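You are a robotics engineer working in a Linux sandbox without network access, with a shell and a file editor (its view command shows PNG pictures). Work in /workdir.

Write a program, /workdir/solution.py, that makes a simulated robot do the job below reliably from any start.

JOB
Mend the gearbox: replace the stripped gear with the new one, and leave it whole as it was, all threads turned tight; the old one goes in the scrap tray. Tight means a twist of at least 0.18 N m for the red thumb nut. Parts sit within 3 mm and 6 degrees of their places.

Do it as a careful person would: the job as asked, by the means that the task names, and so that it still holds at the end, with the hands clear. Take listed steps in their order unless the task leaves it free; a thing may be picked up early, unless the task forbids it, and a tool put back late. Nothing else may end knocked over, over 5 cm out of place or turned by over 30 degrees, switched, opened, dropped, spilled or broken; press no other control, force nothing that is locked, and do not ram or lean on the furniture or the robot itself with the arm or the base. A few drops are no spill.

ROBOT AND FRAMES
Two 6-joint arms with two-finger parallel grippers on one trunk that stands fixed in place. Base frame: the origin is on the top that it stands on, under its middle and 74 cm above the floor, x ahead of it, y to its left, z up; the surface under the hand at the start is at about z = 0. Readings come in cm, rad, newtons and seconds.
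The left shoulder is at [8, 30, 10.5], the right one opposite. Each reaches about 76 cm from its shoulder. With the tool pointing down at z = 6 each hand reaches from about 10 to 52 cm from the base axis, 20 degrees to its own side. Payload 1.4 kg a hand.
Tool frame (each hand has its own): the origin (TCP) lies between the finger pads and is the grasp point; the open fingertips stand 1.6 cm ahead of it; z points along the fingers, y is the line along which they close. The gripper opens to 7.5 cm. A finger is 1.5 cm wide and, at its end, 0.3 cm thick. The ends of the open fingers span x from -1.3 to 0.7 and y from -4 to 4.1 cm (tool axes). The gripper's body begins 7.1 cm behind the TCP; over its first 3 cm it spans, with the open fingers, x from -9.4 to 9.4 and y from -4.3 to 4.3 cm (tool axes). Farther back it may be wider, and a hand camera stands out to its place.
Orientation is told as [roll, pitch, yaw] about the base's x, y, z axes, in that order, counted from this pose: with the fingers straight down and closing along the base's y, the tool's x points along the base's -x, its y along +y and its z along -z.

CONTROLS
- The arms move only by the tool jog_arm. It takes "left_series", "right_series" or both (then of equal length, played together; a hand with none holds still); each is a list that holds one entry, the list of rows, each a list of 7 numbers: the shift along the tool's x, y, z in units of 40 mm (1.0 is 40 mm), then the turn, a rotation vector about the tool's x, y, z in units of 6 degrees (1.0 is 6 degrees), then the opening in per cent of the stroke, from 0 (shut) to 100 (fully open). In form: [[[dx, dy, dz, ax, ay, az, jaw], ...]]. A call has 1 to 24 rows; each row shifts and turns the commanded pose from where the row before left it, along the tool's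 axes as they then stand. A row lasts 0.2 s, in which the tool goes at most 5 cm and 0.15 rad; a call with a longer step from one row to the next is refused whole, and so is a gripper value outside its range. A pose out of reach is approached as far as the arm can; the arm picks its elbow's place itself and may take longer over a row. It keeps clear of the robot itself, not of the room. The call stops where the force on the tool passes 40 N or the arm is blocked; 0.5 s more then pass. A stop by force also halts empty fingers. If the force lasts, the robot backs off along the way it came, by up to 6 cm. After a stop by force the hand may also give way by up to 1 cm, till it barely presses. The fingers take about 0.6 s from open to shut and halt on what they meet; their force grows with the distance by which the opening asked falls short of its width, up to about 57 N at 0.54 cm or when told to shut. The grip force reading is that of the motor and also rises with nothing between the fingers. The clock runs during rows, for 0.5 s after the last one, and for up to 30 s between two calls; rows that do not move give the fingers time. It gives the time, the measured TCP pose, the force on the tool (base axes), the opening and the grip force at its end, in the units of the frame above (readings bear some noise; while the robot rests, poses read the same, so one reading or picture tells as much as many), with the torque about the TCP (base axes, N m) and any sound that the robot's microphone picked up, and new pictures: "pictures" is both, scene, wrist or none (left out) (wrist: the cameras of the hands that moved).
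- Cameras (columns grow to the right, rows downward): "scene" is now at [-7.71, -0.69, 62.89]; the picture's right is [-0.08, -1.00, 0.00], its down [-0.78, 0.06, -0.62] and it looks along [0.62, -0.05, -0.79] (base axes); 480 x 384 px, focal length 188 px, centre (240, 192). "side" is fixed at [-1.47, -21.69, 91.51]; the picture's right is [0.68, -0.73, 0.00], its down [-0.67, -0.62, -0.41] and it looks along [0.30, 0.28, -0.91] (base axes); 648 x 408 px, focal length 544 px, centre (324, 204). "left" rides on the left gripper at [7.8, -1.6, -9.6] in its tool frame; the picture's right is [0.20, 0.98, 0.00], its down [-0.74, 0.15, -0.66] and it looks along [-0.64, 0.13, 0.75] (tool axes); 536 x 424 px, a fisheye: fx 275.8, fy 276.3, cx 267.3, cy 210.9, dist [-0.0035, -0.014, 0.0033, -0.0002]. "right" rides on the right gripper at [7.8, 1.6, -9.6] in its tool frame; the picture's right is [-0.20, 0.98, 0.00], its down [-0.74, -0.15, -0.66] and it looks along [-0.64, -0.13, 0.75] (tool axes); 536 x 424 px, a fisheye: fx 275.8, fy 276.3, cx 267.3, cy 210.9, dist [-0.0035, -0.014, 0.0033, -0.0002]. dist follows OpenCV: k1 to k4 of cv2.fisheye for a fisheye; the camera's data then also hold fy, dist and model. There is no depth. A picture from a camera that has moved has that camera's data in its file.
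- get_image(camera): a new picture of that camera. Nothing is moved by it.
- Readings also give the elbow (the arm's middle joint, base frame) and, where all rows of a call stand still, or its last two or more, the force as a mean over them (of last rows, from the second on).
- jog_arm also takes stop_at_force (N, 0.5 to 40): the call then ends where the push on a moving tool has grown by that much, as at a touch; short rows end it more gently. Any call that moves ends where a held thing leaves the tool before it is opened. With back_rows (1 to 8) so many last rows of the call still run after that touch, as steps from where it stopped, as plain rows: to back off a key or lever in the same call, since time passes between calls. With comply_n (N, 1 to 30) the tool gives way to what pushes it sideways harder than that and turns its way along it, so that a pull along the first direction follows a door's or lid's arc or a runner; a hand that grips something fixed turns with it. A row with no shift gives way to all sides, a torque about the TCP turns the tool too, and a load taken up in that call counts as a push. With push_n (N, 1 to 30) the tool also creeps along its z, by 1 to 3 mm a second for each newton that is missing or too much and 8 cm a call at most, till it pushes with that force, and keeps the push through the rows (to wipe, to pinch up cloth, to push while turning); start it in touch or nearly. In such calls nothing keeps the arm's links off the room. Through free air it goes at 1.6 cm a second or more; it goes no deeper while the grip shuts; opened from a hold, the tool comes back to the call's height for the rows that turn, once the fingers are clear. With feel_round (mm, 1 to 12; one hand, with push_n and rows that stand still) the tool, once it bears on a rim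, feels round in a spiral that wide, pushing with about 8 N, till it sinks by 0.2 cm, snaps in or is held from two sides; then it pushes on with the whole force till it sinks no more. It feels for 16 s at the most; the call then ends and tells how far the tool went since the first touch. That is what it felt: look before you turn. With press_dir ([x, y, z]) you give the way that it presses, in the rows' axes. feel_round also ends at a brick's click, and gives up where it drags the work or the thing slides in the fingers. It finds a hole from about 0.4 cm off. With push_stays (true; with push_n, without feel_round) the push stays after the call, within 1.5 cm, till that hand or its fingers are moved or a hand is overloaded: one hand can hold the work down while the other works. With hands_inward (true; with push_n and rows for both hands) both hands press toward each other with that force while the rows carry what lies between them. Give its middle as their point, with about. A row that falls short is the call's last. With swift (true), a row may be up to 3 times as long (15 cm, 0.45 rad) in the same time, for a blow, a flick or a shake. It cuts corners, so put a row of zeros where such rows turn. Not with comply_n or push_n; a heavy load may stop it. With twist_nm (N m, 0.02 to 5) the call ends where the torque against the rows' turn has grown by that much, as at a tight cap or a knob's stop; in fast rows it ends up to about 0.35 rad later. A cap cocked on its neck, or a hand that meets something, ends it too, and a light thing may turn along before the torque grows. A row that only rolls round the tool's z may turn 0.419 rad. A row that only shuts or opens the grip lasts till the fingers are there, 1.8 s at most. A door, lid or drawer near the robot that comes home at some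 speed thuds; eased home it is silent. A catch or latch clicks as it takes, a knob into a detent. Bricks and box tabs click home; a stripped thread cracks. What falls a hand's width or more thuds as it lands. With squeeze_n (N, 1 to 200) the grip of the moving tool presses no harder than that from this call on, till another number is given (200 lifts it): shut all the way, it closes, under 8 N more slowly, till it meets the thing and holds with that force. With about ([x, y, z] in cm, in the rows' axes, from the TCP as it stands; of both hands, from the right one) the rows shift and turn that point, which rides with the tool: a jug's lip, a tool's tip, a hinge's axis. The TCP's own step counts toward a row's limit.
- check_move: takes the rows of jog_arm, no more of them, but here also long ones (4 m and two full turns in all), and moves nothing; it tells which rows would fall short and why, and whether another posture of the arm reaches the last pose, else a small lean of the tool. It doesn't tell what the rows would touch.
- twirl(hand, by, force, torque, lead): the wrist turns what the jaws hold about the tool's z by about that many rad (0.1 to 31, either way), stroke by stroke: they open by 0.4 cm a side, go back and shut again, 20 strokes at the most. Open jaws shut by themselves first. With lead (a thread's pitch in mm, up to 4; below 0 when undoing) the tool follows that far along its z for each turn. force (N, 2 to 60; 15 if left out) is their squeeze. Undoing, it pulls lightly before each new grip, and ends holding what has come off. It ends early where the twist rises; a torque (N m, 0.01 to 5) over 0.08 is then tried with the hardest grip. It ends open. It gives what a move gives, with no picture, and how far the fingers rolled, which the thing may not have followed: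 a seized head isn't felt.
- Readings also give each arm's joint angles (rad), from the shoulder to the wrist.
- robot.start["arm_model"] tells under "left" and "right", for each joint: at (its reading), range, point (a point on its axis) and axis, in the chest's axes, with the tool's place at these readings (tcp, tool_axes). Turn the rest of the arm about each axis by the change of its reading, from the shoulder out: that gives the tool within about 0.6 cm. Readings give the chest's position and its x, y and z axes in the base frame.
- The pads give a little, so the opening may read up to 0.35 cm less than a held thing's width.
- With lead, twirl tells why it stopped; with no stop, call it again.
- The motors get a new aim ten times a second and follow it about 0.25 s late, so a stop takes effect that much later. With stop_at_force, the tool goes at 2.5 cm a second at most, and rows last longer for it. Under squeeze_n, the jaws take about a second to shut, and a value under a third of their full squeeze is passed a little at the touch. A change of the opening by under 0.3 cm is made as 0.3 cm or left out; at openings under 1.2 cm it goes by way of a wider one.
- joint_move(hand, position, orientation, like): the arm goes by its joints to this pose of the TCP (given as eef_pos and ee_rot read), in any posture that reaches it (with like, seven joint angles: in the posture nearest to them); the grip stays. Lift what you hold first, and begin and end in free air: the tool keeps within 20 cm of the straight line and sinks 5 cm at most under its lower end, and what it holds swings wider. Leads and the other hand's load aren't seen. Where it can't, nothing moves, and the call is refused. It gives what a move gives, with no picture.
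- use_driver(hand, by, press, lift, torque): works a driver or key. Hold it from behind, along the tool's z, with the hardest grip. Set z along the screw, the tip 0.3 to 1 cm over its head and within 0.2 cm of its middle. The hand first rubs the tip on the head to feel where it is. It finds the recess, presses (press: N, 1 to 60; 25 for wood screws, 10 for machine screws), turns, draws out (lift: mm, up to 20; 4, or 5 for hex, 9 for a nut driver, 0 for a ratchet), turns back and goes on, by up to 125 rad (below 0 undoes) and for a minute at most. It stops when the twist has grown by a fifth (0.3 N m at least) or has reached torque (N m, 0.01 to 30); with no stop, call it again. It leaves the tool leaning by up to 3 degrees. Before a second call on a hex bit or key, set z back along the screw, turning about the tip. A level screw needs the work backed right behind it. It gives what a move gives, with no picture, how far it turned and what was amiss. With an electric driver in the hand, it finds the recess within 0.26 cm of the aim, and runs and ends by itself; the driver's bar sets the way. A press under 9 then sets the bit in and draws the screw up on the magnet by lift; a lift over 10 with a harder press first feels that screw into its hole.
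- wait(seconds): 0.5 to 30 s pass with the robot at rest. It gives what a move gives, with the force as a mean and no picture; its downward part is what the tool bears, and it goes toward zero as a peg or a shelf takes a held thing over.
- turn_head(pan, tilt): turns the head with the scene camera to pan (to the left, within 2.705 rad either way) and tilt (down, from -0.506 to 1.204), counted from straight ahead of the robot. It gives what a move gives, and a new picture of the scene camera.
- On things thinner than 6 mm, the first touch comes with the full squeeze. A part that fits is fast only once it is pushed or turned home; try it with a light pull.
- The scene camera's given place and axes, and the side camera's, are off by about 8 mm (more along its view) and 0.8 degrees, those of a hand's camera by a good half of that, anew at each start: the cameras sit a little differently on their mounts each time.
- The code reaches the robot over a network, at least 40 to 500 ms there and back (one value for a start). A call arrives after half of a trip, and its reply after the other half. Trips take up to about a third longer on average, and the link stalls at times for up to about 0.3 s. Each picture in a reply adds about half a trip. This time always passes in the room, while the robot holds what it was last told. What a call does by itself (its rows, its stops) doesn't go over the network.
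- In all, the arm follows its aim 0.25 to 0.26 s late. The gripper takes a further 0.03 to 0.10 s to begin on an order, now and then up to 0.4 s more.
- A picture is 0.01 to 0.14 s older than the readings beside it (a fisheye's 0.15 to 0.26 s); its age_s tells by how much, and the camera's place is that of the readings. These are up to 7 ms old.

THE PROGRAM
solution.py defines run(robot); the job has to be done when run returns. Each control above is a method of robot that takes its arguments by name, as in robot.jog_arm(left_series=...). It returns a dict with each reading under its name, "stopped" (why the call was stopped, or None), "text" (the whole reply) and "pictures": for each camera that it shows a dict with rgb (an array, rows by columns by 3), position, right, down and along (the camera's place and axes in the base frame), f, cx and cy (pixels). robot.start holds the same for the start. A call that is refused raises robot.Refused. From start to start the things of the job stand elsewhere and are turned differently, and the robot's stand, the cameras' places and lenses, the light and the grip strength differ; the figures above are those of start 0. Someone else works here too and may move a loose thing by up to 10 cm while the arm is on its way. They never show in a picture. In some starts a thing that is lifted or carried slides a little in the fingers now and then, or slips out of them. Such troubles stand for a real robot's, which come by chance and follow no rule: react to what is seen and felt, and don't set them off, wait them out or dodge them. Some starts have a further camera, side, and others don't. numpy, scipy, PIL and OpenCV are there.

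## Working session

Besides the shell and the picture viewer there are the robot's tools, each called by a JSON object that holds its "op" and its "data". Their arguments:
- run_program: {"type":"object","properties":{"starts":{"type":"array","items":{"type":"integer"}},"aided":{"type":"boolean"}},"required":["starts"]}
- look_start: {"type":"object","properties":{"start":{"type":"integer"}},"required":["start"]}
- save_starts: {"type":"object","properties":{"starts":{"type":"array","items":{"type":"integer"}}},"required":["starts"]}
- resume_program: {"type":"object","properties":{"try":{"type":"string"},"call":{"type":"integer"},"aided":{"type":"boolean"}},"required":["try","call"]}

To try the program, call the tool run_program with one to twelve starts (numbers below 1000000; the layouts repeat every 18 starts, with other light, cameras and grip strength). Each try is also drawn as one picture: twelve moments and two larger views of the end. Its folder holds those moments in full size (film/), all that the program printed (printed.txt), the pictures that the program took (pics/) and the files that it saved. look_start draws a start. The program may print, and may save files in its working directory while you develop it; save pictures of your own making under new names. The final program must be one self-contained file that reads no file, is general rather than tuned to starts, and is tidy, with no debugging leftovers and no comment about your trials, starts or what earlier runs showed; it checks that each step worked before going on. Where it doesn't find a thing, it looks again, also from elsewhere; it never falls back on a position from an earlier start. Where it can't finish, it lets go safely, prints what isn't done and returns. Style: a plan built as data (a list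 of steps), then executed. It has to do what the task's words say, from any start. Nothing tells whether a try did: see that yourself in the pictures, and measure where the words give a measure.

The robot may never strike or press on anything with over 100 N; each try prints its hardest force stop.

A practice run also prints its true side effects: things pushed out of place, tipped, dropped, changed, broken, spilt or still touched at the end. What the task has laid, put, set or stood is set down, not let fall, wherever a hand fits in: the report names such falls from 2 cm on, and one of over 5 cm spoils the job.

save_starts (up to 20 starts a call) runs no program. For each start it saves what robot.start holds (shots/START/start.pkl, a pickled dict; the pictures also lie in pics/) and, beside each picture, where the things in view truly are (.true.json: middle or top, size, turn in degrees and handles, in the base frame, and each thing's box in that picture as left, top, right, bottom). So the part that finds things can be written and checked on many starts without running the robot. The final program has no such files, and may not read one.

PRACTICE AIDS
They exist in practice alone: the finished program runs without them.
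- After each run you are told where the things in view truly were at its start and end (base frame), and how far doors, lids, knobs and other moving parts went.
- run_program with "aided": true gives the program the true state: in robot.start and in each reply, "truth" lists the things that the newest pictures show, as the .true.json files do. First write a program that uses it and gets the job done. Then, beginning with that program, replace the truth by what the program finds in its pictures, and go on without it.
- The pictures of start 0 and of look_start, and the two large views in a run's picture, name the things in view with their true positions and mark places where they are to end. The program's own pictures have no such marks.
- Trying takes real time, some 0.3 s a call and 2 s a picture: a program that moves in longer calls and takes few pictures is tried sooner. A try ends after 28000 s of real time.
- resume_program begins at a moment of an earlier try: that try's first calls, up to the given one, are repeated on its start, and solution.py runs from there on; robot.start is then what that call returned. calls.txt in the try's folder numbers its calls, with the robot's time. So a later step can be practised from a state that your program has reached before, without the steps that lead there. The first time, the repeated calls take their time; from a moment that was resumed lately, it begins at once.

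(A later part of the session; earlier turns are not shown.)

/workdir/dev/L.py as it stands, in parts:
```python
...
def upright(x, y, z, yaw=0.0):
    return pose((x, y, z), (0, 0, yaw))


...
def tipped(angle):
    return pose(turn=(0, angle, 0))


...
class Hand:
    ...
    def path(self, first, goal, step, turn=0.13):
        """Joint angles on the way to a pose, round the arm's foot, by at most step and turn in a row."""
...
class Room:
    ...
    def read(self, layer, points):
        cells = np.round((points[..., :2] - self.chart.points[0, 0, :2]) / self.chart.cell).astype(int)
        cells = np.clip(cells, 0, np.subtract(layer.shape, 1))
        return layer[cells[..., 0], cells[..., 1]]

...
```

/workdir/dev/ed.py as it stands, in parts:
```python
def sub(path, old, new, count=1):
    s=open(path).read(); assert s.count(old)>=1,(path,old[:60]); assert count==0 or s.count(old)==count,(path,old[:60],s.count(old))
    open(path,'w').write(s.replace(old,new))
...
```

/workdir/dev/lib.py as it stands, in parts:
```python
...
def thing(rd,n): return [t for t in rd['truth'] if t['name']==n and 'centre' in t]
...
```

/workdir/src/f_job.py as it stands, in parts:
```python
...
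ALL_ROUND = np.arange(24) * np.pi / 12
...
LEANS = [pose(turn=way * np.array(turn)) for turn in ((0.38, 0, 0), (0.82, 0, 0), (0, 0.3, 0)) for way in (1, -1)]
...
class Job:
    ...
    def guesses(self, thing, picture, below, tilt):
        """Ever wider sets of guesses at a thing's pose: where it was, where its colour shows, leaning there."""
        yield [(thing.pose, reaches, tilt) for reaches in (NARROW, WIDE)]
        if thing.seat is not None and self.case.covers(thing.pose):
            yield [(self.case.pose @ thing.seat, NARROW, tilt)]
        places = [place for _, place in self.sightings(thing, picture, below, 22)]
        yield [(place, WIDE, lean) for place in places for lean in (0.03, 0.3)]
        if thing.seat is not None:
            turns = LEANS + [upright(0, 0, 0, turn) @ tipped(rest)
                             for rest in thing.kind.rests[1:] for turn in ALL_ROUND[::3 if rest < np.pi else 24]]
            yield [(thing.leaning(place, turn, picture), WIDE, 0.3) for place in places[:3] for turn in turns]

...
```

```bash
cd /workdir && cat src/xf.py src/dbg.py src/mk.py src/xm.py src/xr.py; cat dev/t24.py dev/t30.py dev/t31.py dev/ed.py; ls runs | tail -30
```

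```text
# harness: let the new gear and a nut fall with a tilt, several times, and have them put back upright
import random
RNG=random.Random()
def where(part): return [(t['centre'],t['tilt']) for t in truths(TNAME[part.name]) if t['centre'][2]<6 or part.kind is not NUT]
def drop(job,part):
    hand=job.nearest_hand(job.where(part));hold(job,part,hand)
    place=RNG.choice(free_places(job,part,[hand])[:60]);bearing=hand.chain.polar(place)[1];lean=RNG.uniform(*LEANS_AT)
    poses=[upright(*place[:2,3],RNG.uniform(*HEIGHT),bearing+w*np.pi/2)@tipped(s*lean)@FINGERS_DOWN for w in (1,-1) for s in (1,-1)]
    poses=[p for p in poses if hand.strain(p)<15 and min(t.distance(apply(p,GRIPPER)).min() for t in job.lying())>2 and apply(p,GRIPPER)[:,2].min()>1.5 and hand.allows(p)]
    if not poses: raise Trouble('harness: no pose')
    hand.travel(RNG.choice(poses));at=(hand.tool()@part.held)[:3,3]
    hand.grip(part.width+1);hand.grip(0);hand.link.call('wait',seconds=1.5);hand.link.call('get_image',camera='scene')
    note('DROP',part.name,at,lean,where(part));hand.start_afresh();job.recover()
LEANS_AT=(.8,1.35);HEIGHT=(8,12)
def run(robot):
    r=Log(robot);RNG.seed(int(r.start['pictures']['scene']['rgb'].sum()));job=Job(r)
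    try:
        for step in PLAN[:4]: assert carry_out(job,step)
        for name in ['new gear']*4+['right nut']*5:
            part=job.named(name)
            if not carry_out(job,Step('drop',drop,[name])): break
            ok=carry_out(job,Step('recover',set_aside,[name]));job.make_way();r.get_image(camera='scene');note('END',ok,where(part),tr('gearbox case','blue spares'))
            if not ok and name!='new gear': break
        give_up(job)
    finally: r.save()
RESUME=None
class Log:
    def __init__(s,robot):
        s.old=[]
        if RESUME: s.old=pickle.load(open(f'/workdir/runs/{RESUME[0]}/log.pkl','rb'))[:RESUME[1]+1]
        s.start=s.old[0][2] if s.old else robot.start
        s.r=robot;s.log=[('start',{},s.start)];s.Refused=robot.Refused;s.notes=[];s.states={};s.truth=s.start.get('truth') or []
        global LOG;LOG=s
    def __getattr__(s,n):
        f=getattr(s.r,n)
        def g(**k):
            if len(s.log)<len(s.old):
                m,k0,o=s.old[len(s.log)];assert m==n,('replay differs',len(s.log),m,n)
                for key in k0:
                    if key.endswith('series'): assert np.shape(k0[key])==np.shape(k[key]) and np.allclose(k0[key],k[key],atol=0.02),('replay rows differ',len(s.log))
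            else: o=f(**k)
            s.log.append((n,k,o))
            if o.get('pictures') and o.get('truth') is not None: s.truth=o['truth']
            for l in o.get('text','').split('\n'):
                if any(w in l for w in ('sound','heard','microphone')): note('SOUND',l)
            return o
        return g
    def save(s): pickle.dump(s.log,open('log.pkl','wb'));pickle.dump(s.states,open('states.pkl','wb'));open('notes.txt','w').write('\n'.join(s.notes)+'\n')
LOG=None
def _f(a):
    if isinstance(a,(float,np.floating)): return f'{a:.2f}'
    if isinstance(a,(np.ndarray,list,tuple)): return '['+' '.join(_f(x) for x in a)+']'
    return str(a)
def note(*a):
    t=' '.join(map(_f,a))
    if LOG is None: print(t)
    else: LOG.notes.append(f'[{len(LOG.log)-1}] '+t)
def truths(n): return [t for t in LOG.truth if n in t['name'] and 'centre' in t]
def tr(*names): return [(t['name'][:9],t['centre'],t['yaw'],t['tilt']) for n in names for t in truths(n)]
def v6(T):
    v=to_vector(T);return np.r_[v[:3],np.degrees(v[3:])]
def sheet(ims,cols,path='/workdir/dev/v.png'):
    h=max(i.shape[0] for i in ims);w=max(i.shape[1] for i in ims);rows=(len(ims)+cols-1)//cols;S=np.zeros((h*rows,w*cols,3),np.uint8)
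    for k,i in enumerate(ims): S[k//cols*h:k//cols*h+i.shape[0],k%cols*w:k%cols*w+i.shape[1]]=i
    cv2.imwrite(path,S[...,::-1])
def drawfit(pic,f,z=3,box=None):
    edges,pixels,weight,miss,inv=f.dbg;P=pic.pixels(apply(f.pose,edges[:,:3]))
    if box is None: lo=np.maximum(P[inv].min(0)-12,0).astype(int);hi=(P[inv].max(0)+12).astype(int)
    else: lo,hi=np.array(box[:2]),np.array(box[2:])
    im=cv2.resize(pic.rgb[lo[1]:hi[1],lo[0]:hi[0]],None,fx=z,fy=z,interpolation=cv2.INTER_CUBIC)
    for p,w,r,v in zip(P-lo,weight,miss,inv):
        if v: cv2.circle(im,tuple(int(round(x*16)) for x in (p+.5)*z-.5),16,(0,255,0) if w>0 and abs(r)<0.8 else (0,255,255),-1,cv2.LINE_AA,4)
    return im
def keep(hand,picture):
    if LOG: LOG.log[-1][2]['dbg']=dict(side=hand.side,pose=picture.pose,mount=hand.mount,width=picture.width,tool=hand.tool(),free=np.packbits(picture.free))
def load(run): return pickle.load(open(f'/workdir/runs/{run}/log.pkl','rb'))
def getpic(L,i):
    o=L[i][2];d=o['dbg'];p=Picture(o['pictures'][d['side']]);p.pose=d['pose'];p.width=d['width'];p.tool=d['tool'];p.truth=o.get('truth');p.free=np.unpackbits(d['free'])[:p.free.size].reshape(p.free.shape);return p
TNAME={'gearbox':'gearbox case','scrap tray':'scrap tray','cover':'gearbox cover','right nut':'thumb nut','left nut':'thumb nut','stripped gear':'stripped gear','new gear':'new gear'}
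def err(thing,P):
    if LOG is None: return ''
    ts=truths(TNAME[thing.name])
    if not ts: return ''
    t=min(ts,key=lambda t:length(P[:2,3]-t['centre'][:2]))
    return 'e'+_f(np.r_[P[:2,3]-t['centre'][:2],P[2,3]-t['foot_top_z'][0]])+(f" y{np.degrees(wrap(yaw_of(P)-np.radians(t['yaw']),np.pi)):.0f}" if not thing.round else '')+(f" tilt{t['tilt']}" if t['tilt'] else '')
def lags(hand,path,lead):
    if LOG is None or len(path)<4: return
    LOG.log[-1][2]['lag']=dict(side=hand.side,way=np.where(np.abs(lead)>=LAG*.99,np.sign(lead),0),lag=hand.aim-hand.joints(),load=hand.load and hand.load.name,jaw=hand.jaw,q=hand.goal)
def stash(job,step):
    if LOG is None: return
    idx=len(LOG.log)-1
    st=dict(step=step.words,hands={s:dict({k:v for k,v in vars(h).items() if k not in('link','chain','load')},load=h.load and h.load.name,shift=h.chain.shift.copy()) for s,h in job.hands.items()},
        things={t.name:dict(pose=t.pose,held=t.held,seat=t.seat,fitted=t.fitted,known=t.known,width=t.width) for t in [job.case,job.tray,*job.parts]},working=[h.side for h in job.working],
        room=job.room and dict(flat=job.room.flat,open=job.room.open,points=job.room.chart.points,cell=job.room.chart.cell,landmark=job.room.landmark))
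    LOG.states[idx]=pickle.dumps(st)
def restore(job,run,call):
    st=pickle.loads(pickle.load(open(f'/workdir/runs/{run}/states.pkl','rb'))[call])
    for t in [job.case,job.tray,*job.parts]: vars(t).update(st['things'][t.name])
    for s,h in job.hands.items(): vars(h).update(st['hands'][s]);h.load=h.load and job.named(h.load);h.chain.relocate(vars(h).get('shift',0*h.chain.shift))
    job.working=[job.hands[s] for s in st['working']];r=st['room']
    if r:
        job.room=Room.__new__(Room);job.room.chart=Chart.__new__(Chart);vars(job.room).update(flat=r['flat'],open=r['open'],landmark=r.get('landmark'));vars(job.room.chart).update(points=r['points'],cell=r['cell'])
    return st['step']
import sys,glob,os
# mk.py [main.py] [resume_run call]   |   mk.py final      (xm.py = the job with logging)
os.chdir('/workdir/src');a=sys.argv[1:]
parts=sorted(glob.glob('[a-h]_*.py'));lib=''.join(open(p).read() for p in parts)+open('z_main.py').read()
if a and a[0]=='final':
    open('../solution.py','w').write(''.join(l for l in lib.splitlines(True) if not l.rstrip().endswith('#D')))
else:
    lib+=open('dbg.py').read();open('/workdir/dev/L.py','w').write(lib)
    if a: open('../solution.py','w').write(lib+open(a[0]).read()+(f"\nRESUME=('{a[1]}',{a[2]})\n" if len(a)>1 else ''))
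run0=run
def run(robot):
    r=Log(robot)
    try: run0(r)
    finally: r.save()
# resume from the stashed state at the start of a step (call index as in notes '=='); independent of code changes
def resume(robot,last=None):
    r=Log(robot);r.log=list(r.old);r.old=[]
    job=Job(r);job.link.readings=[o for _,_,o in r.log if 'left_eef_pos' in o][-1];words=restore(job,*RESUME)
    try:
        for step in PLAN[[s.words for s in PLAN].index(words):]:
            t=carry_out(job,step)
            if t: print('Stopped',t);give_up(job);break
            if last and last in step.words: break
    finally: r.save()
def run(robot): resume(robot)
# offline test of Job.spot: t24.py NAME stale|near [every]
from L import *
import L,sys,time,functools
from multiprocessing import Pool
FITS=[]
L.note=lambda *a:FITS.append(a[2:7]) if a[0]=='fit' else None
np.set_printoptions(precision=1,suppress=True)
name,mode=sys.argv[1:3];every=int(sys.argv[3]) if len(sys.argv)>3 else 1
SET=[x for x in pickle.load(open('set.pkl','rb')) if x['what']=='fit' and name in x['name']][::every]
class R: start=pickle.load(open('/workdir/shots/0/start.pkl','rb'))
def one(k):
    x=SET[k];job=Job(R);restore(job,x['run'],x['state']);p=getpic([(0,0,x['o'])],0);th=job.named(x['name']);rng=np.random.default_rng(k)
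    T=[t for t in p.truth if TNAME[th.name] in t['name'] and 'centre' in t];C=[t for t in p.truth if 'gearbox case' in t['name'] and 'centre' in t]
    m=re.search(r'\[([^\]]*)\] e',x['line'][6:]);g=np.array(m.group(1).split(),float)
    if not T: return None
    t=min(T,key=lambda t:length(g[:2]-t['centre'][:2]))
    if t['tilt']>90 or length(np.subtract(t['centre'][:2],p.tool[:2,3]))>9 or (th.kind is NUT and t['centre'][2]>6 and 'fit the' not in x['step']): return None
    if C and apart(job.case.pose,upright(*C[0]['centre']))>2: return None
    for q in job.parts: q.held=None
    th.fitted=False
    # offset of the hand's frame, from the gearbox
    off=job.case.pose[:2,3]-C[0]['centre'][:2] if C else np.zeros(2)
    z=t['centre'][2]-th.kind.top/2;yaw=np.radians(t['yaw'])
    if mode=='stale': th.pose=upright(*(off+t['centre'][:2]+rng.normal(0,1.5,2)),0,yaw+rng.normal(0,.15))
    else: th.pose=upright(*(off+t['centre'][:2]+rng.normal(0,.3,2)),z+rng.normal(0,.2),yaw+rng.normal(0,.02))
    FITS.clear();t0=time.process_time();ok=job.spot(th,p);dt=time.process_time()-t0
    e=apply(th.pose,[0,0,th.kind.top/2])-t['centre']-np.r_[off,0]
    return x['run'],x['i'],ok,e,np.degrees(tilt_of(th.pose)),t['tilt'],t['centre'][2],dt,max(FITS,key=lambda f:f[0]*f[1]**2)[:2],[(f[1],int(f[4][1:].split('/')[0]),float(f[4].split('/')[1]),length(apply(from_vector(np.r_[f[2][:3],np.radians(f[2][3:])]),[0,0,th.kind.top/2])-t['centre']-np.r_[off,0])) for f in FITS if f[1]>=th.kind.possible]
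with Pool(2) as P: res=[r for r in P.map(one,range(len(SET))) if r]
bad=[r for r in res if not r[2] or length(r[3][:2])>2.7 or abs(r[3][2])>.8 or abs(r[4]-r[5])>7.5]
print(name,mode,len(res),'missed',sum(not r[2] for r in res),'wrong',sum(r[2] for r in bad),'cpu',np.percentile([r[7] for r in res],[50,100]),'z err',np.percentile([r[3][2] for r in res if r[2]],[2,16,50,84,98]).round(2))
for r in bad[:14]: print('  ',r[0],r[1],r[2],r[3],'tilt %.0f/%.0f z %.1f'%r[4:7],'%d/%.2f'%r[8])
for lab,sel in (('low',lambda r:r[5]<7 and r[6]<3),('high',lambda r:r[5]<7 and r[6]>3),('tilted',lambda r:r[5]>=7)):
    v=np.array([r[8] for r in res if sel(r) and not any(r is b for b in bad)]).reshape(-1,2)
    if len(v): print(lab,len(v),'count',np.percentile(v[:,0],[0,10,50]),'share',np.percentile(v[:,1]*100,[0,10,25,50]))
A=np.array([f for r in res for f in r[9]]);g=A[A[:,3]<1.5];print('core of true',np.percentile(g[:,1],[0,2,10]),np.percentile(g[:,2]*100,[0,2,10]),'false',[tuple(np.round(x,2).tolist()) for x in A[A[:,3]>2.8]][:25])
# show Job.spot on given logged pictures: t30.py NAME mode run:i ...
from L import *
import L,sys
FITS=[]
name,mode=sys.argv[1:3]
SET=[x for x in pickle.load(open('set.pkl','rb')) if x['what']=='fit' and name in x['name']]
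class R: start=pickle.load(open('/workdir/shots/0/start.pkl','rb'))
ims=[]
for arg in sys.argv[3:]:
    run,i=arg.split(':');k=[j for j,x in enumerate(SET) if x['run']==run and x['i']==int(i)][0]
    x=SET[k];job=Job(R);restore(job,x['run'],x['state']);p=getpic([(0,0,x['o'])],0);th=job.named(x['name']);rng=np.random.default_rng(k)
    T=[t for t in p.truth if TNAME[th.name] in t['name'] and 'centre' in t];C=[t for t in p.truth if 'gearbox case' in t['name'] and 'centre' in t]
    m=re.search(r'\[([^\]]*)\] e',x['line'][6:]);g=np.array(m.group(1).split(),float);t=min(T,key=lambda t:length(g[:2]-t['centre'][:2]))
    for q in job.parts: q.held=None
    th.fitted=False;off=job.case.pose[:2,3]-C[0]['centre'][:2] if C else np.zeros(2);z=t['centre'][2]-th.kind.top/2;yaw=np.radians(t['yaw'])
    if mode=='stale': th.pose=upright(*(off+t['centre'][:2]+rng.normal(0,1.5,2)),0,yaw+rng.normal(0,.15))
    else: th.pose=upright(*(off+t['centre'][:2]+rng.normal(0,.3,2)),z+rng.normal(0,.2),yaw+rng.normal(0,.02))
    print(arg,x['step'],x['line'][:70],'true',t['centre'],t['tilt'],'off',off.round(1))
    L.note=lambda *a:print('   ',a[2],round(a[3],2),a[4][:3].round(1),'tilt',round(np.degrees(tilt_of(pose(turn=np.radians(a[4][3:]))))),a[6]) if a[0]=='fit' and a[3]>.55 and a[2]>30 else None
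    job.spot(th,p);f=Fit(p,th.pose,th.kind.model,PINNED,(2,));ims+=[cv2.resize(p.rgb,(400,316)),cv2.resize(drawfit(p,f,4),(316,316))]
sheet(ims,4,'/workdir/dev/'+name[:3]+'.png')
# crops of tumbled parts in wrist pictures: t31.py RUN name [first]
from L import *
import sys
L=load(sys.argv[1]);name=sys.argv[2];first=int(sys.argv[3]) if len(sys.argv)>3 else 0;ims=[]
for i,(n,k,o) in enumerate(L):
    if 'dbg' not in o or i<first: continue
    p=getpic(L,i);T=[t for t in p.truth if name in t['name'] and t.get('tilt',0)>30]
    if not T: continue
    t=T[0];c=p.pixels(np.array([t['centre']]))[0];d=length(p.pose[:3,3]-t['centre'])
    if d>27 or not p.shows(c[None,None]).all(): continue
    h=276*t['size'][0]/d*.95;M=np.array([[110/h,0,110-c[0]*110/h],[0,110/h,110-c[1]*110/h]]);im=cv2.warpAffine(p.rgb,M,(220,220),flags=cv2.INTER_CUBIC)
    cv2.putText(im,f"{i} t{t['tilt']} d{d:.0f}",(3,14),0,.5,(0,255,0),1);ims.append(im)
print(len(ims));sheet(ims[:24],6)
def sub(path, old, new, count=1):
    s=open(path).read(); assert s.count(old)>=1,(path,old[:60]); assert count==0 or s.count(old)==count,(path,old[:60],s.count(old))
    open(path,'w').write(s.replace(old,new))
def block(path, start, end, new):
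    s=open(path).read();a=s.index(start);b=s.index(end,a+1) if end else len(s)
    open(path,'w').write(s[:a]+new+s[b:])
023_start19
023_start22
023_start24
023_start25
023_start27
023_start28
023_start31
023_start34
024_start36
024_start37
024_start38
024_start39
024_start40
024_start41
025_start42
025_start43
025_start44
025_start45
025_start46
025_start47
025_start48
025_start49
025_start50
025_start51
025_start52
025_start53
026_start48
027_start1
027_start3
rep
```

```bash
cd /workdir && cat src/d_hand.py
```

```text
# ---------------------------------------------------------------- the hands

STROKE = 7.5
ROLL_LIMIT = 2.0
TRAVEL_HEIGHT = 11.0
CAMERA_MOUNT = {"right": (7.8141, 1.6117, -9.7106, -0.5146, -0.6324, 1.6902),
                "left": (7.8137, -1.6174, -9.6511, -0.5996, -0.4884, 1.3037)}
# Corners of a finger's outline as its hand's camera sees it: x, y beyond the pad, z.
FINGER = np.array([[0.595, 2.39, -5.175], [0.6, 0.735, -1.185], [0.575, 0.26, 1.57],
                   [0.45, 0.015, 1.64], [-0.8, -0.035, 1.24], [-5.7, 0.245, -4.27]])
# How far friction keeps each joint behind its aim.
LAG = np.array([4, 11, 9, 7, 3, 7]) * 1e-3


def finger_outline(width, sign):
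    return FINGER * [1, sign, 1] + [0, sign * width / 2, 0]


def finger_edges(width):
    edges = []
    for s in (1, -1):
        corners = finger_outline(width, s)
        sides = [((0, s, 0), 24, (0.05, 0.95)), ((0, s, 0), 12, (0.1, 0.9)), ((0, 0, 1), 2, (0.4, 0.6)),
                 ((0, -s, 0.5), 3, (0.15, 0.6)), ((0, -s, 0), 30, (0.06, 0.8))]
        for start, end, (side, count, span) in zip(corners, corners[1:], sides):
            edges.append(straight_edge(start, end, side, RED, count, span))
    return np.vstack(edges)


def shares(steps):
    """How much of a move is done after each of about so many steps; a long move starts and ends gently."""
    count = int(np.ceil(steps + 1e-6))
    gently = [0.4, count - 0.4] if count > 3 else []
    return np.sort([*range(1, count + 1), *gently]) / count


class Link:
    """Passes calls to the robot and keeps the newest readings."""

    def __init__(self, robot):
        self.robot = robot
        self.readings = robot.start

    def call(self, name, **arguments):
        try:
            reply = getattr(self.robot, name)(**arguments)
        except self.robot.Refused as refusal:
            raise Trouble(f"{name} was refused: {refusal}") from refusal
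        if "left_eef_pos" in reply:
            self.readings = reply
        return reply


class Hand:
    """One arm with its gripper and camera.

    The joints are soft, so the hand keeps apart what it has told them (aim), what they
    read (joints) and what these readings are off by (offset).
    """

    def __init__(self, link, side):
        self.link, self.side = link, side
        self.chain = Chain(link.robot.start, side)
        self.offset = np.zeros(6)
        self.mount = from_vector(CAMERA_MOUNT[side])
        self.jaw = 100.0
        self.load = None
        self.start_afresh()

    def start_afresh(self):
        """Take the aim to be where the joints are; the next moves show how far that is off."""
        self.aim = self.goal = self.joints()
        self.doubt = 0.8

    def reading(self, name):
        return self.link.readings[f"{self.side}_{name}"]

    def joints(self):
        turn = Rotation.from_euler("xyz", self.reading("ee_rot")).as_rotvec()
        joints = self.chain.backward(pose(self.chain.shift + self.reading("eef_pos"), turn) @ FINGERS_DOWN)
        return np.array(self.reading("joint angles"))[Chain.JOINTS] if joints is None else joints

    def pose_at(self, joints):
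        return self.chain.forward(joints + self.offset)

    def tool(self):
        return self.pose_at(self.joints())

    def exact(self, goal):
        """Joint readings at which the tool has the goal pose, or None."""
        joints = self.chain.backward(goal)
        return None if joints is None else joints - self.offset

    def solve(self, goal):
        """Like exact, but leans the tool outward where the wrist cannot bend far enough."""
        outward = unit(goal[:2, 3] - self.chain.foot)
        lean = 0.0
        while lean < 0.7:
            leaned = goal.copy()
            leaned[:3, :3] = pose(turn=lean * np.array([outward[1], -outward[0], 0]))[:3, :3] @ goal[:3, :3]
            joints = self.exact(leaned)
            margin = self.chain.margin(joints)
            if margin > 0.035:
                return joints
            if joints is not None and abs(joints[5]) > ROLL_LIMIT:
                break
            lean += np.clip((0.035 - margin) / 3, 0.004, 0.08)
        raise Trouble(f"the {self.side} hand cannot reach {goal[:3, 3].round(1)}")

    def strain(self, goal):
        """How awkward it is for the arm to work at a pose and to rise from it."""
        try:
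            joints = [self.solve(raised(goal, height)) for height in (0, 3)]
        except Trouble:
            return np.inf
        leans = [length(self.pose_at(some)[:3, 2] - goal[:3, 2]) for some in joints]
        roll = self.chain.mirror * joints[0][5]
        return 100 * leans[0] + 30 * leans[1] + 0.2 * (roll - 0.6) ** 2 + 10 * max(0, abs(roll) - 1.6)

    def path(self, first, goal, step, turn=0.13):
        """Joint angles on the way to a pose, round the arm's foot, by at most step and turn in a row."""
        last = self.solve(goal)
        start = self.pose_at(first)
        ends = self.chain.polar(start), self.chain.polar(goal)
        count = max(length(goal[:3, 3] - start[:3, 3]) / step, np.abs(last - first)[[0, 3, 4, 5]].sum() / turn)
        path = []
        for share in shares(count)[:-1]:
            between = self.pose_at(first + share * (last - first))
            between[:3, 3] = self.chain.position(*(ends[0] + share * (ends[1] - ends[0])))
            path.append(self.solve(between))
        return path + [last]

    def route(self, goal):
        """The way to a pose that passes over the things on the table: up, across and down."""
        start = self.pose_at(self.goal)
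        if apart(start, goal) < 1 and abs(wrap(yaw_of(start) - yaw_of(goal))) < 0.3:
            return self.path(self.goal, goal, 1.2)
        height = max(TRAVEL_HEIGHT, min(start[2, 3], goal[2, 3]))
        route = [self.goal]
        if start[2, 3] < height - 0.2:
            route += self.path(route[-1], raised(start, height - start[2, 3]), 1.2)
        route += self.path(route[-1], raised(goal, max(0, height - goal[2, 3])), 2.5)
        if goal[2, 3] < height:
            route += self.path(route[-1], goal, 1.2)
        return route[1:]

    def rows(self, aims):
        poses = [self.chain.forward(joints) for joints in [self.aim, *aims]]
        steps = [to_vector(inverse(a) @ b) for a, b in zip(poses, poses[1:])]
        return [[*map(float, np.r_[step[:3] / 4, np.degrees(step[3:]) / 6]), self.jaw] for step in steps]

    def passable(self, path):
        """How many steps of a path the arm can take before it would meet the robot itself."""
        reply = self.link.call("check_move", **{f"{self.side}_series": [self.rows(path)]})
        short = re.search(r"\d+", reply.get(f"{self.side} hand would fall short", ""))
        return int(short.group()) - 1 if short else len(path)

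    def allows(self, goal):
        """Whether the arm can travel to a pose."""
        try:
            route = self.route(goal)
        except Trouble:
            return False
        route = route[::-int(np.ceil(len(route) / 24))][::-1]
        return self.passable(route) == len(route)

    def sweep(self, goal):
        """The lowest and the highest yaw that the tool can roll to from a pose."""
        step, limits = 0.16, []
        for way in (-1, 1):
            path = []
            for turn in way * step * np.arange(24):
                joints = self.exact(goal @ pose(turn=(0, 0, -turn)))
                if self.chain.margin(joints) < 0.035 or turn and abs(joints[5]) > ROLL_LIMIT - 0.12:
                    break
                path.append(joints)
            count = self.passable(path) if path else 0
            limits.append(yaw_of(goal) + way * step * (count - 1 - (count < len(path))))
        if limits[1] - limits[0] < 0.6:
            raise Trouble(f"the {self.side} hand has no room to turn")
        return limits

    def play(self, aims, **options):
        """Lead the aim through these joint angles."""
        fine = [self.aim]
        for aim, row in zip(aims, np.array(self.rows(aims))):
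            count = int(np.ceil(max(length(row[:3]) / 1.15, length(row[3:6]) / 1.38, 1e-6)))
            fine += list(np.linspace(fine[-1], aim, count + 1)[1:])
        for first in range(1, len(fine), 24):
            batch = fine[first:first + 24]
            reply = self.link.call("jog_arm", **{f"{self.side}_series": [self.rows(batch)]}, **options)
            self.aim = batch[-1]
            stopped = reply["stopped"] or ("out of reach" if "out of reach" in reply["text"] else None)
            if stopped:
                note("STOP", self.side, stopped[:70])  #D
                self.start_afresh()
                raise Trouble(f"the {self.side} hand was {stopped}")

    def follow(self, path, free=True):
        """Take the joints along a path, each aimed ahead by what its friction holds back.

        Where the path ends in free air, any further lag is an error in the aim.
        """
        lead = np.clip(self.aim - self.goal, -LAG, LAG)
        aims = []
        for joints in path:
            lead = np.clip(lead + 4 * (joints - self.goal), -LAG, LAG)
            aims.append(joints + lead)
            self.goal = joints
        self.play(aims)
        lags(self, path, lead)  #D
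        if free:
            lag = self.aim - self.joints()
            friction = np.where(np.abs(lead) < LAG, np.clip(lag, -LAG, LAG), lead)
            self.aim = self.aim - self.doubt * np.clip(lag - friction, -0.02, 0.02)
            self.doubt = 0.35 + 0.4 * (self.doubt - 0.35)

    def move(self, goal, step):
        self.follow(self.path(self.goal, goal, step))

    def press(self, goal, step):
        """Move towards a pose that something may keep the tool from."""
        self.follow(self.path(self.goal, goal, step), free=False)

    def lift(self, height, step=1.0):
        self.move(raised(self.pose_at(self.goal), height), step)

    def travel(self, goal):
        self.follow(self.route(goal))

    def relax(self):
        """Stop pressing on whatever the tool touches."""
        self.goal = self.joints()
        self.play([self.goal])

    def settle(self, goal, tolerance=0.07, tries=8):
        """Nudge the joints until the tool rests within the tolerance of the goal."""
        self.goal = self.solve(goal)
        for attempt in range(tries + 1):
            joints = self.joints()
            jacobian = self.chain.jacobian(joints + self.offset)[1]
            missing = self.goal - joints
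            error = jacobian @ missing
            level = abs(error[2]) < max(0.15, 2 * tolerance) and length(error[3:]) < 0.015
            if level and length(error[:2]) < tolerance or attempt == tries:
                break
            if level and length(error[:2]) < 0.25:
                missing = np.r_[0, 0, 0, np.linalg.solve(jacobian[:2, 3:5], error[:2]), 0]
            way = np.sign(missing) * (np.abs(missing) > 0.0015)
            aim = joints + np.abs(way) * missing + way * LAG
            stuck = (way != 0) & ((aim - self.aim) * way < 0.002)
            aim = np.where(stuck, self.aim + way * np.clip(np.abs(missing), 0.002, 0.02), aim)
            self.play([aim, aim])
        self.aim = joints + np.clip(self.aim - joints, -1.5 * LAG, 1.5 * LAG)
        note(self.side, "settle", tolerance, attempt, tries, error[:3])  #D

    def grip(self, opening, squeeze=None):
        """Set the jaws to an opening in cm."""
        self.jaw = float(np.clip(opening / STROKE * 100, 0, 100))
        self.play([self.aim], **({} if squeeze is None else {"squeeze_n": squeeze}))
        return self.reading("width")

    def roll(self, angle, turn=0.13):
        """Turn about the vertical through the load, or else the TCP; a positive angle does up a thread."""
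        start = self.pose_at(self.goal)
        pivot = pose((start if self.load is None else start @ self.load.held)[:3, 3])
        turns = [upright(0, 0, 0, -share * angle) for share in shares(abs(angle) / turn)]
        self.follow([self.solve(pivot @ some @ inverse(pivot) @ start) for some in turns], free=self.jaw > 0)

    def twist(self, notable):
        """The twist on the tool about the vertical; a notable one is read several times."""
        twists = [self.reading("ft_torque")[2]]
        while np.mean(twists) > notable and len(twists) < 3:
            self.link.call("wait", seconds=0.5)
            twists.append(self.reading("ft_torque")[2])
        note("twists", twists) if len(twists) > 1 else 0  #D
        return np.mean(twists)

    def look(self):
        """A picture from the hand's camera, placed by the corrected readings, the gripper masked."""
        self.link.call("wait", seconds=0.5)
        picture = Picture(self.link.call("get_image", camera=self.side)["pictures"][self.side])
        picture.pose = self.tool() @ self.mount
        picture.width = self.reading("width")
        self.mask_gripper(picture)
        keep(self, picture)  #D
        return picture

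    def mask_gripper(self, picture):
        rows, columns = np.indices(picture.free.shape)
        picture.free[(rows > 330) | (np.hypot(columns - picture.centre[0], rows - picture.centre[1]) > 270)] = 0
        gripper = np.zeros_like(picture.free)
        for sign in (1, -1):
            corners = finger_outline(picture.width, sign)
            corners = np.vstack([corners, corners[-1] + [0, 2 * sign, -2.5], corners[0] + [0, 0, -2]])
            outline = np.vstack([np.linspace(a, b, 8) for a, b in zip(corners, corners[1:])])
            cv2.fillPoly(gripper, [np.int32(picture.project(apply(inverse(self.mount), outline)).round())], 1)
        picture.free[cv2.dilate(gripper, np.ones((7, 7))) > 0] = 0

    def fit_mount(self, pictures):
        """Find where the camera sits on the gripper from the outlines of the open fingers."""
        nominal, change = from_vector(CAMERA_MOUNT[self.side]), np.zeros(6)
        prior = np.array([0.3, 0.3, 0.5, 0.005, 0.005, 0.005]) ** -2
        edges = [finger_edges(picture.width) for picture in pictures]
        points = np.vstack(edges)[:, :3]
        for picture in pictures:
            picture.free[:] = 1
        for reach in (20, 14, 10, 6, 4, 3, 2, 2, 2):
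            seen_as = inverse(nominal @ from_vector(change))
            found = [find_edges(picture, seen_as, some, reach) for picture, some in zip(pictures, edges)]
            pixels, across, weight, _ = map(np.concatenate, zip(*found))

            def misses(vector):
                seen = apply(inverse(nominal @ from_vector(vector)), points)
                return ((pictures[0].project(seen) - pixels) * across).sum(1)

            change, miss = robust_steps(misses, change, weight, max(0.6, reach / 2.5), prior)
        self.mount = nominal @ from_vector(change)
        return ((np.abs(miss) < 0.7) & (weight > 0)).mean()

    def fit_offset(self, views, case):
        """Find the joints' offsets from views of the gearbox: (joints, its pose in the camera's frame)."""
        def misses(unknown):
            placed = pose((*unknown[6:8], 0)) @ case @ upright(0, 0, 0, unknown[8])
            rows = []
            for joints, seen_as in views:
                by_arm = self.chain.forward(joints + unknown[:6])
                by_sight = placed @ inverse(self.mount @ seen_as)
                rows.append(to_vector(inverse(by_arm) @ by_sight) * [10, 10, 10, 200, 200, 200])
            return np.r_[np.ravel(rows), unknown / [0.03, 0.03, 0.03, 0.03, 0.03, 0.03, 1.5, 1.5, 0.1]]

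        result = least_squares(misses, np.zeros(9))
        self.offset = result.x[:6]
        note(self.side, "offset", np.degrees(self.offset).round(1), result.x[6:], np.abs(result.fun[:-9]).max())  #D
        return np.abs(result.fun[:-9]).max()
```

```bash
cd /workdir && for f in a_geo b_cam c_things e_find f_job g_steps z_main; do diff dev/src025/$f.py src/$f.py | grep -E '^<|^[0-9]' | cut -c1-170; done | head -150
```

```text
7a8
79a81,84
81c86,87
<     return upright(*matrix[:3, 3], yaw_of(matrix))
65c65
<     """The outline of an upright cylinder seen from above."""
67c67
<     for z, near in ((bottom, True), (top, False)):
69c69
<         edges.append(circle[(circle[:, :2] @ eye[:2] > radius ** 2) == near])
168a169,172
17,18c17,18
< GEAR_ROOT, GEAR_DISC, GEAR_HEIGHT = 1.95, 0.8, 2.37
< NUT_RADIUS, NUT_NECK, NUT_HEIGHT = 1.267, 0.455, 1.395
48a49,53
50,52c55,66
<     """A thumb nut; its frame lies in the middle of its lower face."""
<     return np.vstack([cylinder_outline(eye, NUT_RADIUS, NUT_NECK, NUT_HEIGHT, 1, GREEN, 64),
<                       round_edge([0, 0, NUT_HEIGHT], 0.325, 1, RED, 20)])
69,71c83,87
<     disc = round_edge([0, 0, GEAR_DISC], GEAR_ROOT, -1, RED, 88)
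<     hidden = behind_cylinder(disc[:, :3], eye, (0, 0), 0.9, GEAR_DISC, GEAR_HEIGHT + 0.05)
<     return np.vstack([disc[~hidden], round_edge([0, 0, GEAR_HEIGHT], 0.335, 1, RED, 24)])
82c98
<     use &= ~behind_cylinder(ring, eye, (0, 0), 0.9, GEAR_DISC, GEAR_HEIGHT)
89,99c89,118
< # What the program knows of each kind of thing: a rough edge model that finds it, the full one, and
< # the shares of its edges that make a fit possible and sure; the colour, half size and height of the
< # patch that gives it away; half its footprint and its height; and, for a part, how high above its
< # lower face the TCP goes, and how wide it is there.
< Kind = namedtuple("Kind", "rough model possible sure colour patch patch_z half top grip_z width")
< CASE = Kind(None, None, 0.42, 0.55, grey_or_red, (9.4, 3.5), CASE_TOP, (10.8, 5.6), 7.5, None, None)
< TRAY = Kind(None, None, None, None, redness, (6.3, 5.3), 2.5, (6.5, 5.5), 3.2, None, None)
< NUT = Kind(nut_model, nut_model, 0.57, 0.74, redness, 1.3, 1.0, (1.3, 1.3), NUT_HEIGHT, 2.1, 2.5)
< COVER = Kind(handle_model, cover_model, 0.5, 0.7, redness, (2.1, 0.7), 1.5, CASE_HALF, HANDLE_TOP, 2.45, 1.15)
< NEW_GEAR = Kind(gear_model, gear_model, 0.57, 0.74, whiteness, 2.0, 1.0, (2.4, 2.4), GEAR_HEIGHT, 2.7, 1.6)
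< OLD_GEAR = NEW_GEAR._replace(possible=0.48, sure=0.65, colour=yellowness)
108a128
109a130,145
140,142c176,177
<         axes, sight = (place @ pose(turn=turn))[:3, :3], apply(place, patch) - eye
<         height = np.abs(axes[2]) @ [*self.kind.half, self.kind.patch_z]
<         return from_axes(axes.T, eye + sight * (height - eye[2]) / sight[2] - axes @ patch)
10c10
< LEANS = [way * np.array(turn) for turn in ((0.38, 0, 0), (0.82, 0, 0), (0, 0.3, 0)) for way in (1, -1)]
35a36
42a44,46
68c72,74
<         costs = costs + np.array([hand.strain(some) for some in poses])
71a78
96a104,109
106a120,122
110c126
<             plausible = (core.count >= 30 and core.share >= 0.3 and -0.95 < fit.pose[2, 3] < 8
113c129,130
<         return fit if plausible and fit.share >= kind.possible else None
132c149,151
<             yield [(thing.leaning(place, turn, picture), WIDE, 0.3) for place in places[:3] for turn in LEANS]
149,150c168,169
<         thing.pose = max(fits, key=lambda fit: fit.count * fit.share ** 2).pose
<         if thing is not self.case and tilt_of(thing.pose) < 0.12:
152c171,174
<             thing.pose = levelled(Fit(picture, levelled(thing.pose), thing.kind.model, spread, NARROW).pose)
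188c210
<         if abs(hand.reading("width") - part.kind.width) > 0.5:
192c214
<         guesses += [(pose(turn=(0, pitch, 0)) @ squared(part.held), loose, WIDE)
204c226
<             if part and abs(width - part.kind.width) > 0.5:
207c229
<                 part.held = hand.load = None
14c14
<                     thing.pose = place
62c62
<     return part.kind.width + 1.5
73a74,84
82,84c93,95
< def close_on(hand, part, squeeze):
<     width = hand.grip(0, squeeze)
<     if abs(width - part.kind.width) > 0.35:
85a97
93c105
<     part.held, part.fitted, hand.load = squared(held), False, part
96a109,117
99,107c120
<     if part.fitted:
<         anchor, options = job.case, [part.seat @ grasp for grasp in grasps(part)]
<         option = job.approach(hand, anchor, options, crosswise(options))
<     else:
<         anchor, options = part, grasps(part)
<         seated = job.case.pose @ part.seat
<         later = 0.0 if part.round else np.minimum([hand.strain(seated @ grasp) for grasp in options], 10)
<         option = job.approach(hand, anchor, options, later)
<     back = pose((0, 0, -1.8))
117c130
<     close_on(hand, part, 200)
122c135
<     if tilt_of(lifted) > 0.12:
126,127c139,145
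< def awkwardness(hand, part):
<     return min(hand.strain(part.pose @ grasp) for grasp in grasps(part))
131,144c149,168
<     """See to it that the hand holds the part; the other hand passes on what this one cannot reach."""
<     if hand.load is part:
<         return
<     if not part.fitted:
<         if part.pose is None:
<             job.seek(part)
<         other = next(other for other in job.hands.values() if other is not hand)
<         if other.load is part or awkwardness(hand, part) > awkwardness(other, part) + 8:
<             hold(job, part, other)
<             park(job, other, [hand, other])
<     if part.fitted and part.kind is NUT:
<         unscrew(job, part, hand)
<     else:
<         pick(job, part, hand)
150a175
190a216,225
197c232,235
<             options = [place @ upright(0, 0, 0, turn) for turn in (ALL_ROUND[::2] if part.round else (0, np.pi))]
199,200c237
<                 place = options[job.choose(hand, [option @ inverse(part.held) for option in options])]
<                 set_down(job, hand, place)
276c313
<         close_on(hand, nut, 200)
323c360
<         close_on(hand, nut, 200)
405,406c442
<     holders = [hand for hand in job.hands.values() if hand.load is part]
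<     hand = holders[0] if holders else job.nearest_hand(job.where(part))
33a34
45a47
```

```bash
cd /workdir && mkdir -p dev/src027 && cp src/*.py dev/src027/
python3 - <<'E'
import sys; sys.path.insert(0,'dev')
from ed import *
sub('src/f_job.py','''            turns = LEANS + [upright(0, 0, 0, turn) @ tipped(rest)
                             for rest in thing.kind.rests[1:] for turn in ALL_ROUND[::3 if rest < np.pi else 24]]
''','''            rests = () if thing.known and not thing.tumbled else thing.kind.rests[1:]
            turns = LEANS + [upright(0, 0, 0, turn) @ tipped(rest)
                             for rest in rests for turn in ALL_ROUND[::3 if rest < np.pi else 24]]
''')
s=open('src/xf.py').read().replace("['new gear']*4+['right nut']*5","['right nut']*5").replace("            if not ok and name!='new gear': break\n","            if not ok: break\n")
open('src/xn.py','w').write(s)
E
python3 src/mk.py xn.py && python3 -c "import solution"
```

```text
(no output)
```

{"op": "run_program", "data": {"starts": [1,3], "aided": true}}

```text
start 1: the program ran to its end; ended at 911 s after 616 calls; force stops 1, the hardest at 42 N; side effects: none; picture: runs/028_start1/film.png
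truly, at the start (base frame, cm): gearbox case middle [21.0, -3.2, 3.2], turned -86.0 degrees; small gear middle [20.7, 1.6, 3.9], turned -86.0 degrees; large gear middle [21.3, -6.9, 3.9], turned -86.0 degrees; new gear middle [26.2, -25.4, 1.6], turned -78.0 degrees; gearbox cover middle [21.0, -3.2, 6.4], turned -86.0 degrees; red thumb nut middle [20.5, 5.2, 6.4], turned -86.0 degrees; red thumb nut middle [21.6, -11.6, 6.4], turned -86.0 degrees; stripped gear middle [21.1, -2.0, 3.9], turned -78.0 degrees; scrap tray top [24.0, 23.1, 0.4], turned -101.0 degrees; blue spares tray middle [30.6, -31.1, 0.5], turned -86.0 degrees; scrap tray middle [24.0, 23.1, 1.6], turned -101.0 degrees; green plug middle [26.0, 43.2, 0.7], turned 180.0 degrees; blue plug middle [20.7, 43.4, 0.7], turned -180.0 degrees; yellow plug middle [15.5, 43.2, 0.7], turned 180.0 degrees; gearbox leaflet middle [56.4, 1.7, 13.3], turned -99.0 degrees; shirt basket middle [34.0, -63.2, 4.0], turned 180.0 degrees
truly, at the end (base frame, cm): gearbox case middle [21.0, -3.2, 3.2], turned -87.0 degrees; small gear middle [20.7, 1.6, 3.9], turned -87.0 degrees; large gear middle [21.2, -6.9, 3.9], turned -87.0 degrees; new gear middle [26.2, -25.4, 1.6], turned -78.0 degrees; gearbox cover middle [21.0, -3.2, 6.4], turned -87.0 degrees; red thumb nut middle [20.5, 5.2, 6.4], turned -87.0 degrees; red thumb nut middle [35.3, -24.5, 1.1], turned 134.0 degrees; stripped gear middle [21.0, -2.0, 3.9], turned -79.0 degrees; scrap tray top [24.0, 23.1, 0.4], turned -101.0 degrees; blue spares tray middle [30.5, -31.1, 0.5], turned -86.0 degrees; scrap tray middle [24.0, 23.1, 1.6], turned -101.0 degrees; green plug middle [26.0, 43.2, 0.7], turned 180.0 degrees; blue plug middle [20.7, 43.4, 0.7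], turned -180.0 degrees; yellow plug middle [15.5, 43.2, 0.7], turned 180.0 degrees; teal club t-shirt middle [33.0, -64.1, 3.9], its own corners (two of the hem, then the upper outer ends) [[41.1, -64.6, 0.6], [33.5, -66.4, 0.5], [31.4, -54.3, 0.5], [39.1, -71.4, 0.7]], the middle of its top edge [23.8, -58.8, 0.6], 17% lying open; shirt basket middle [33.9, -63.1, 4.0], turned -180.0 degrees
Attempt 1 to recover failed: the right hand cannot reach [ 33.4 -26.    3.9].
Attempt 1 to drop failed: harness: no pose.
Attempt 1 to recover failed: the right hand was stopped in row 2 (right hand): the force on the tool passed its limit at 42 N (the readings are from after the stop); the commanded pose is now the measured one.

start 3: the program ran to its end; ended at 1021 s after 664 calls; force stops 1, the hardest at 40 N; side effects: none; picture: runs/028_start3/film.png
truly, at the start (base frame, cm): gearbox case middle [25.1, -2.9, 3.2], turned -86.0 degrees; small gear middle [24.7, 1.9, 3.9], turned -86.0 degrees; large gear middle [25.3, -6.6, 3.9], turned -86.0 degrees; new gear middle [18.7, -24.2, 1.6], turned -80.0 degrees; gearbox cover middle [25.1, -2.9, 6.4], turned -86.0 degrees; red thumb nut middle [24.5, 5.5, 6.4], turned -86.0 degrees; red thumb nut middle [25.6, -11.3, 6.4], turned -86.0 degrees; stripped gear middle [25.1, -1.7, 3.9], turned -78.0 degrees; scrap tray top [21.7, 20.6, 0.4], turned -97.0 degrees; blue spares tray middle [22.9, -30.1, 0.5], turned -88.0 degrees; gearbox leaflet middle [47.9, -8.7, 13.3], turned -85.0 degrees; scrap tray middle [21.7, 20.6, 1.6], turned -97.0 degrees; green plug middle [21.0, 43.2, 0.7], turned 180.0 degrees; yellow plug middle [10.5, 43.2, 0.7], turned 180.0 degrees; shirt basket middle [29.0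, -63.2, 4.0], turned 180.0 degrees; teal club t-shirt middle [28.1, -64.2, 3.9], its own corners (two of the hem, then the upper outer ends) [[36.2, -64.7, 0.6], [28.6, -66.5, 0.5], [26.5, -54.4, 0.5], [34.2, -71.5, 0.7]], the middle of its top edge [18.9, -58.9, 0.6], 17% lying open
truly, at the end (base frame, cm): gearbox case middle [25.0, -2.9, 3.2], turned -86.0 degrees; small gear middle [24.7, 1.9, 3.9], turned -86.0 degrees; large gear middle [25.3, -6.6, 3.9], turned -86.0 degrees; new gear middle [18.7, -24.2, 1.6], turned -80.0 degrees; gearbox cover middle [25.0, -2.9, 6.4], turned -86.0 degrees; red thumb nut middle [24.5, 5.5, 6.4], turned -86.0 degrees; red thumb nut middle [26.9, -23.8, 1.1], turned 164.0 degrees; stripped gear middle [25.1, -1.7, 3.9], turned -78.0 degrees; scrap tray top [21.7, 20.6, 0.4], turned -97.0 degrees; blue spares tray middle [22.8, -30.1, 0.5], turned -88.0 degrees; scrap tray middle [21.7, 20.6, 1.6], turned -97.0 degrees; green plug middle [21.0, 43.2, 0.7], turned 180.0 degrees; gearbox leaflet middle [47.9, -8.7, 13.3], turned -85.0 degrees; shirt basket middle [29.0, -64.4, 4.0], turned -180.0 degrees; teal club t-shirt middle [28.1, -65.4, 3.9], its own corners (two of the hem, then the upper outer ends) [[36.2, -65.8, 0.6], [28.6, -67.6, 0.5], [26.4, -55.5, 0.5], [34.3, -72.7, 0.7]], the middle of its top edge [18.9, -60.2, 0.6], 17% lying open
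Attempt 1 to recover failed: the right hand cannot get to [ 26.8 -38.3   0.8].
Attempt 2 to recover failed: the right hand was stopped in row 6 (right hand): the force on the tool passed its limit at 40 N (the readings are from after the stop); the commanded pose is now the measured one.
Attempt 1 to drop failed: harness: no pose.
Attempt 2 to drop failed: harness: no pose.
Attempt 1 to drop failed: harness: no pose.
```

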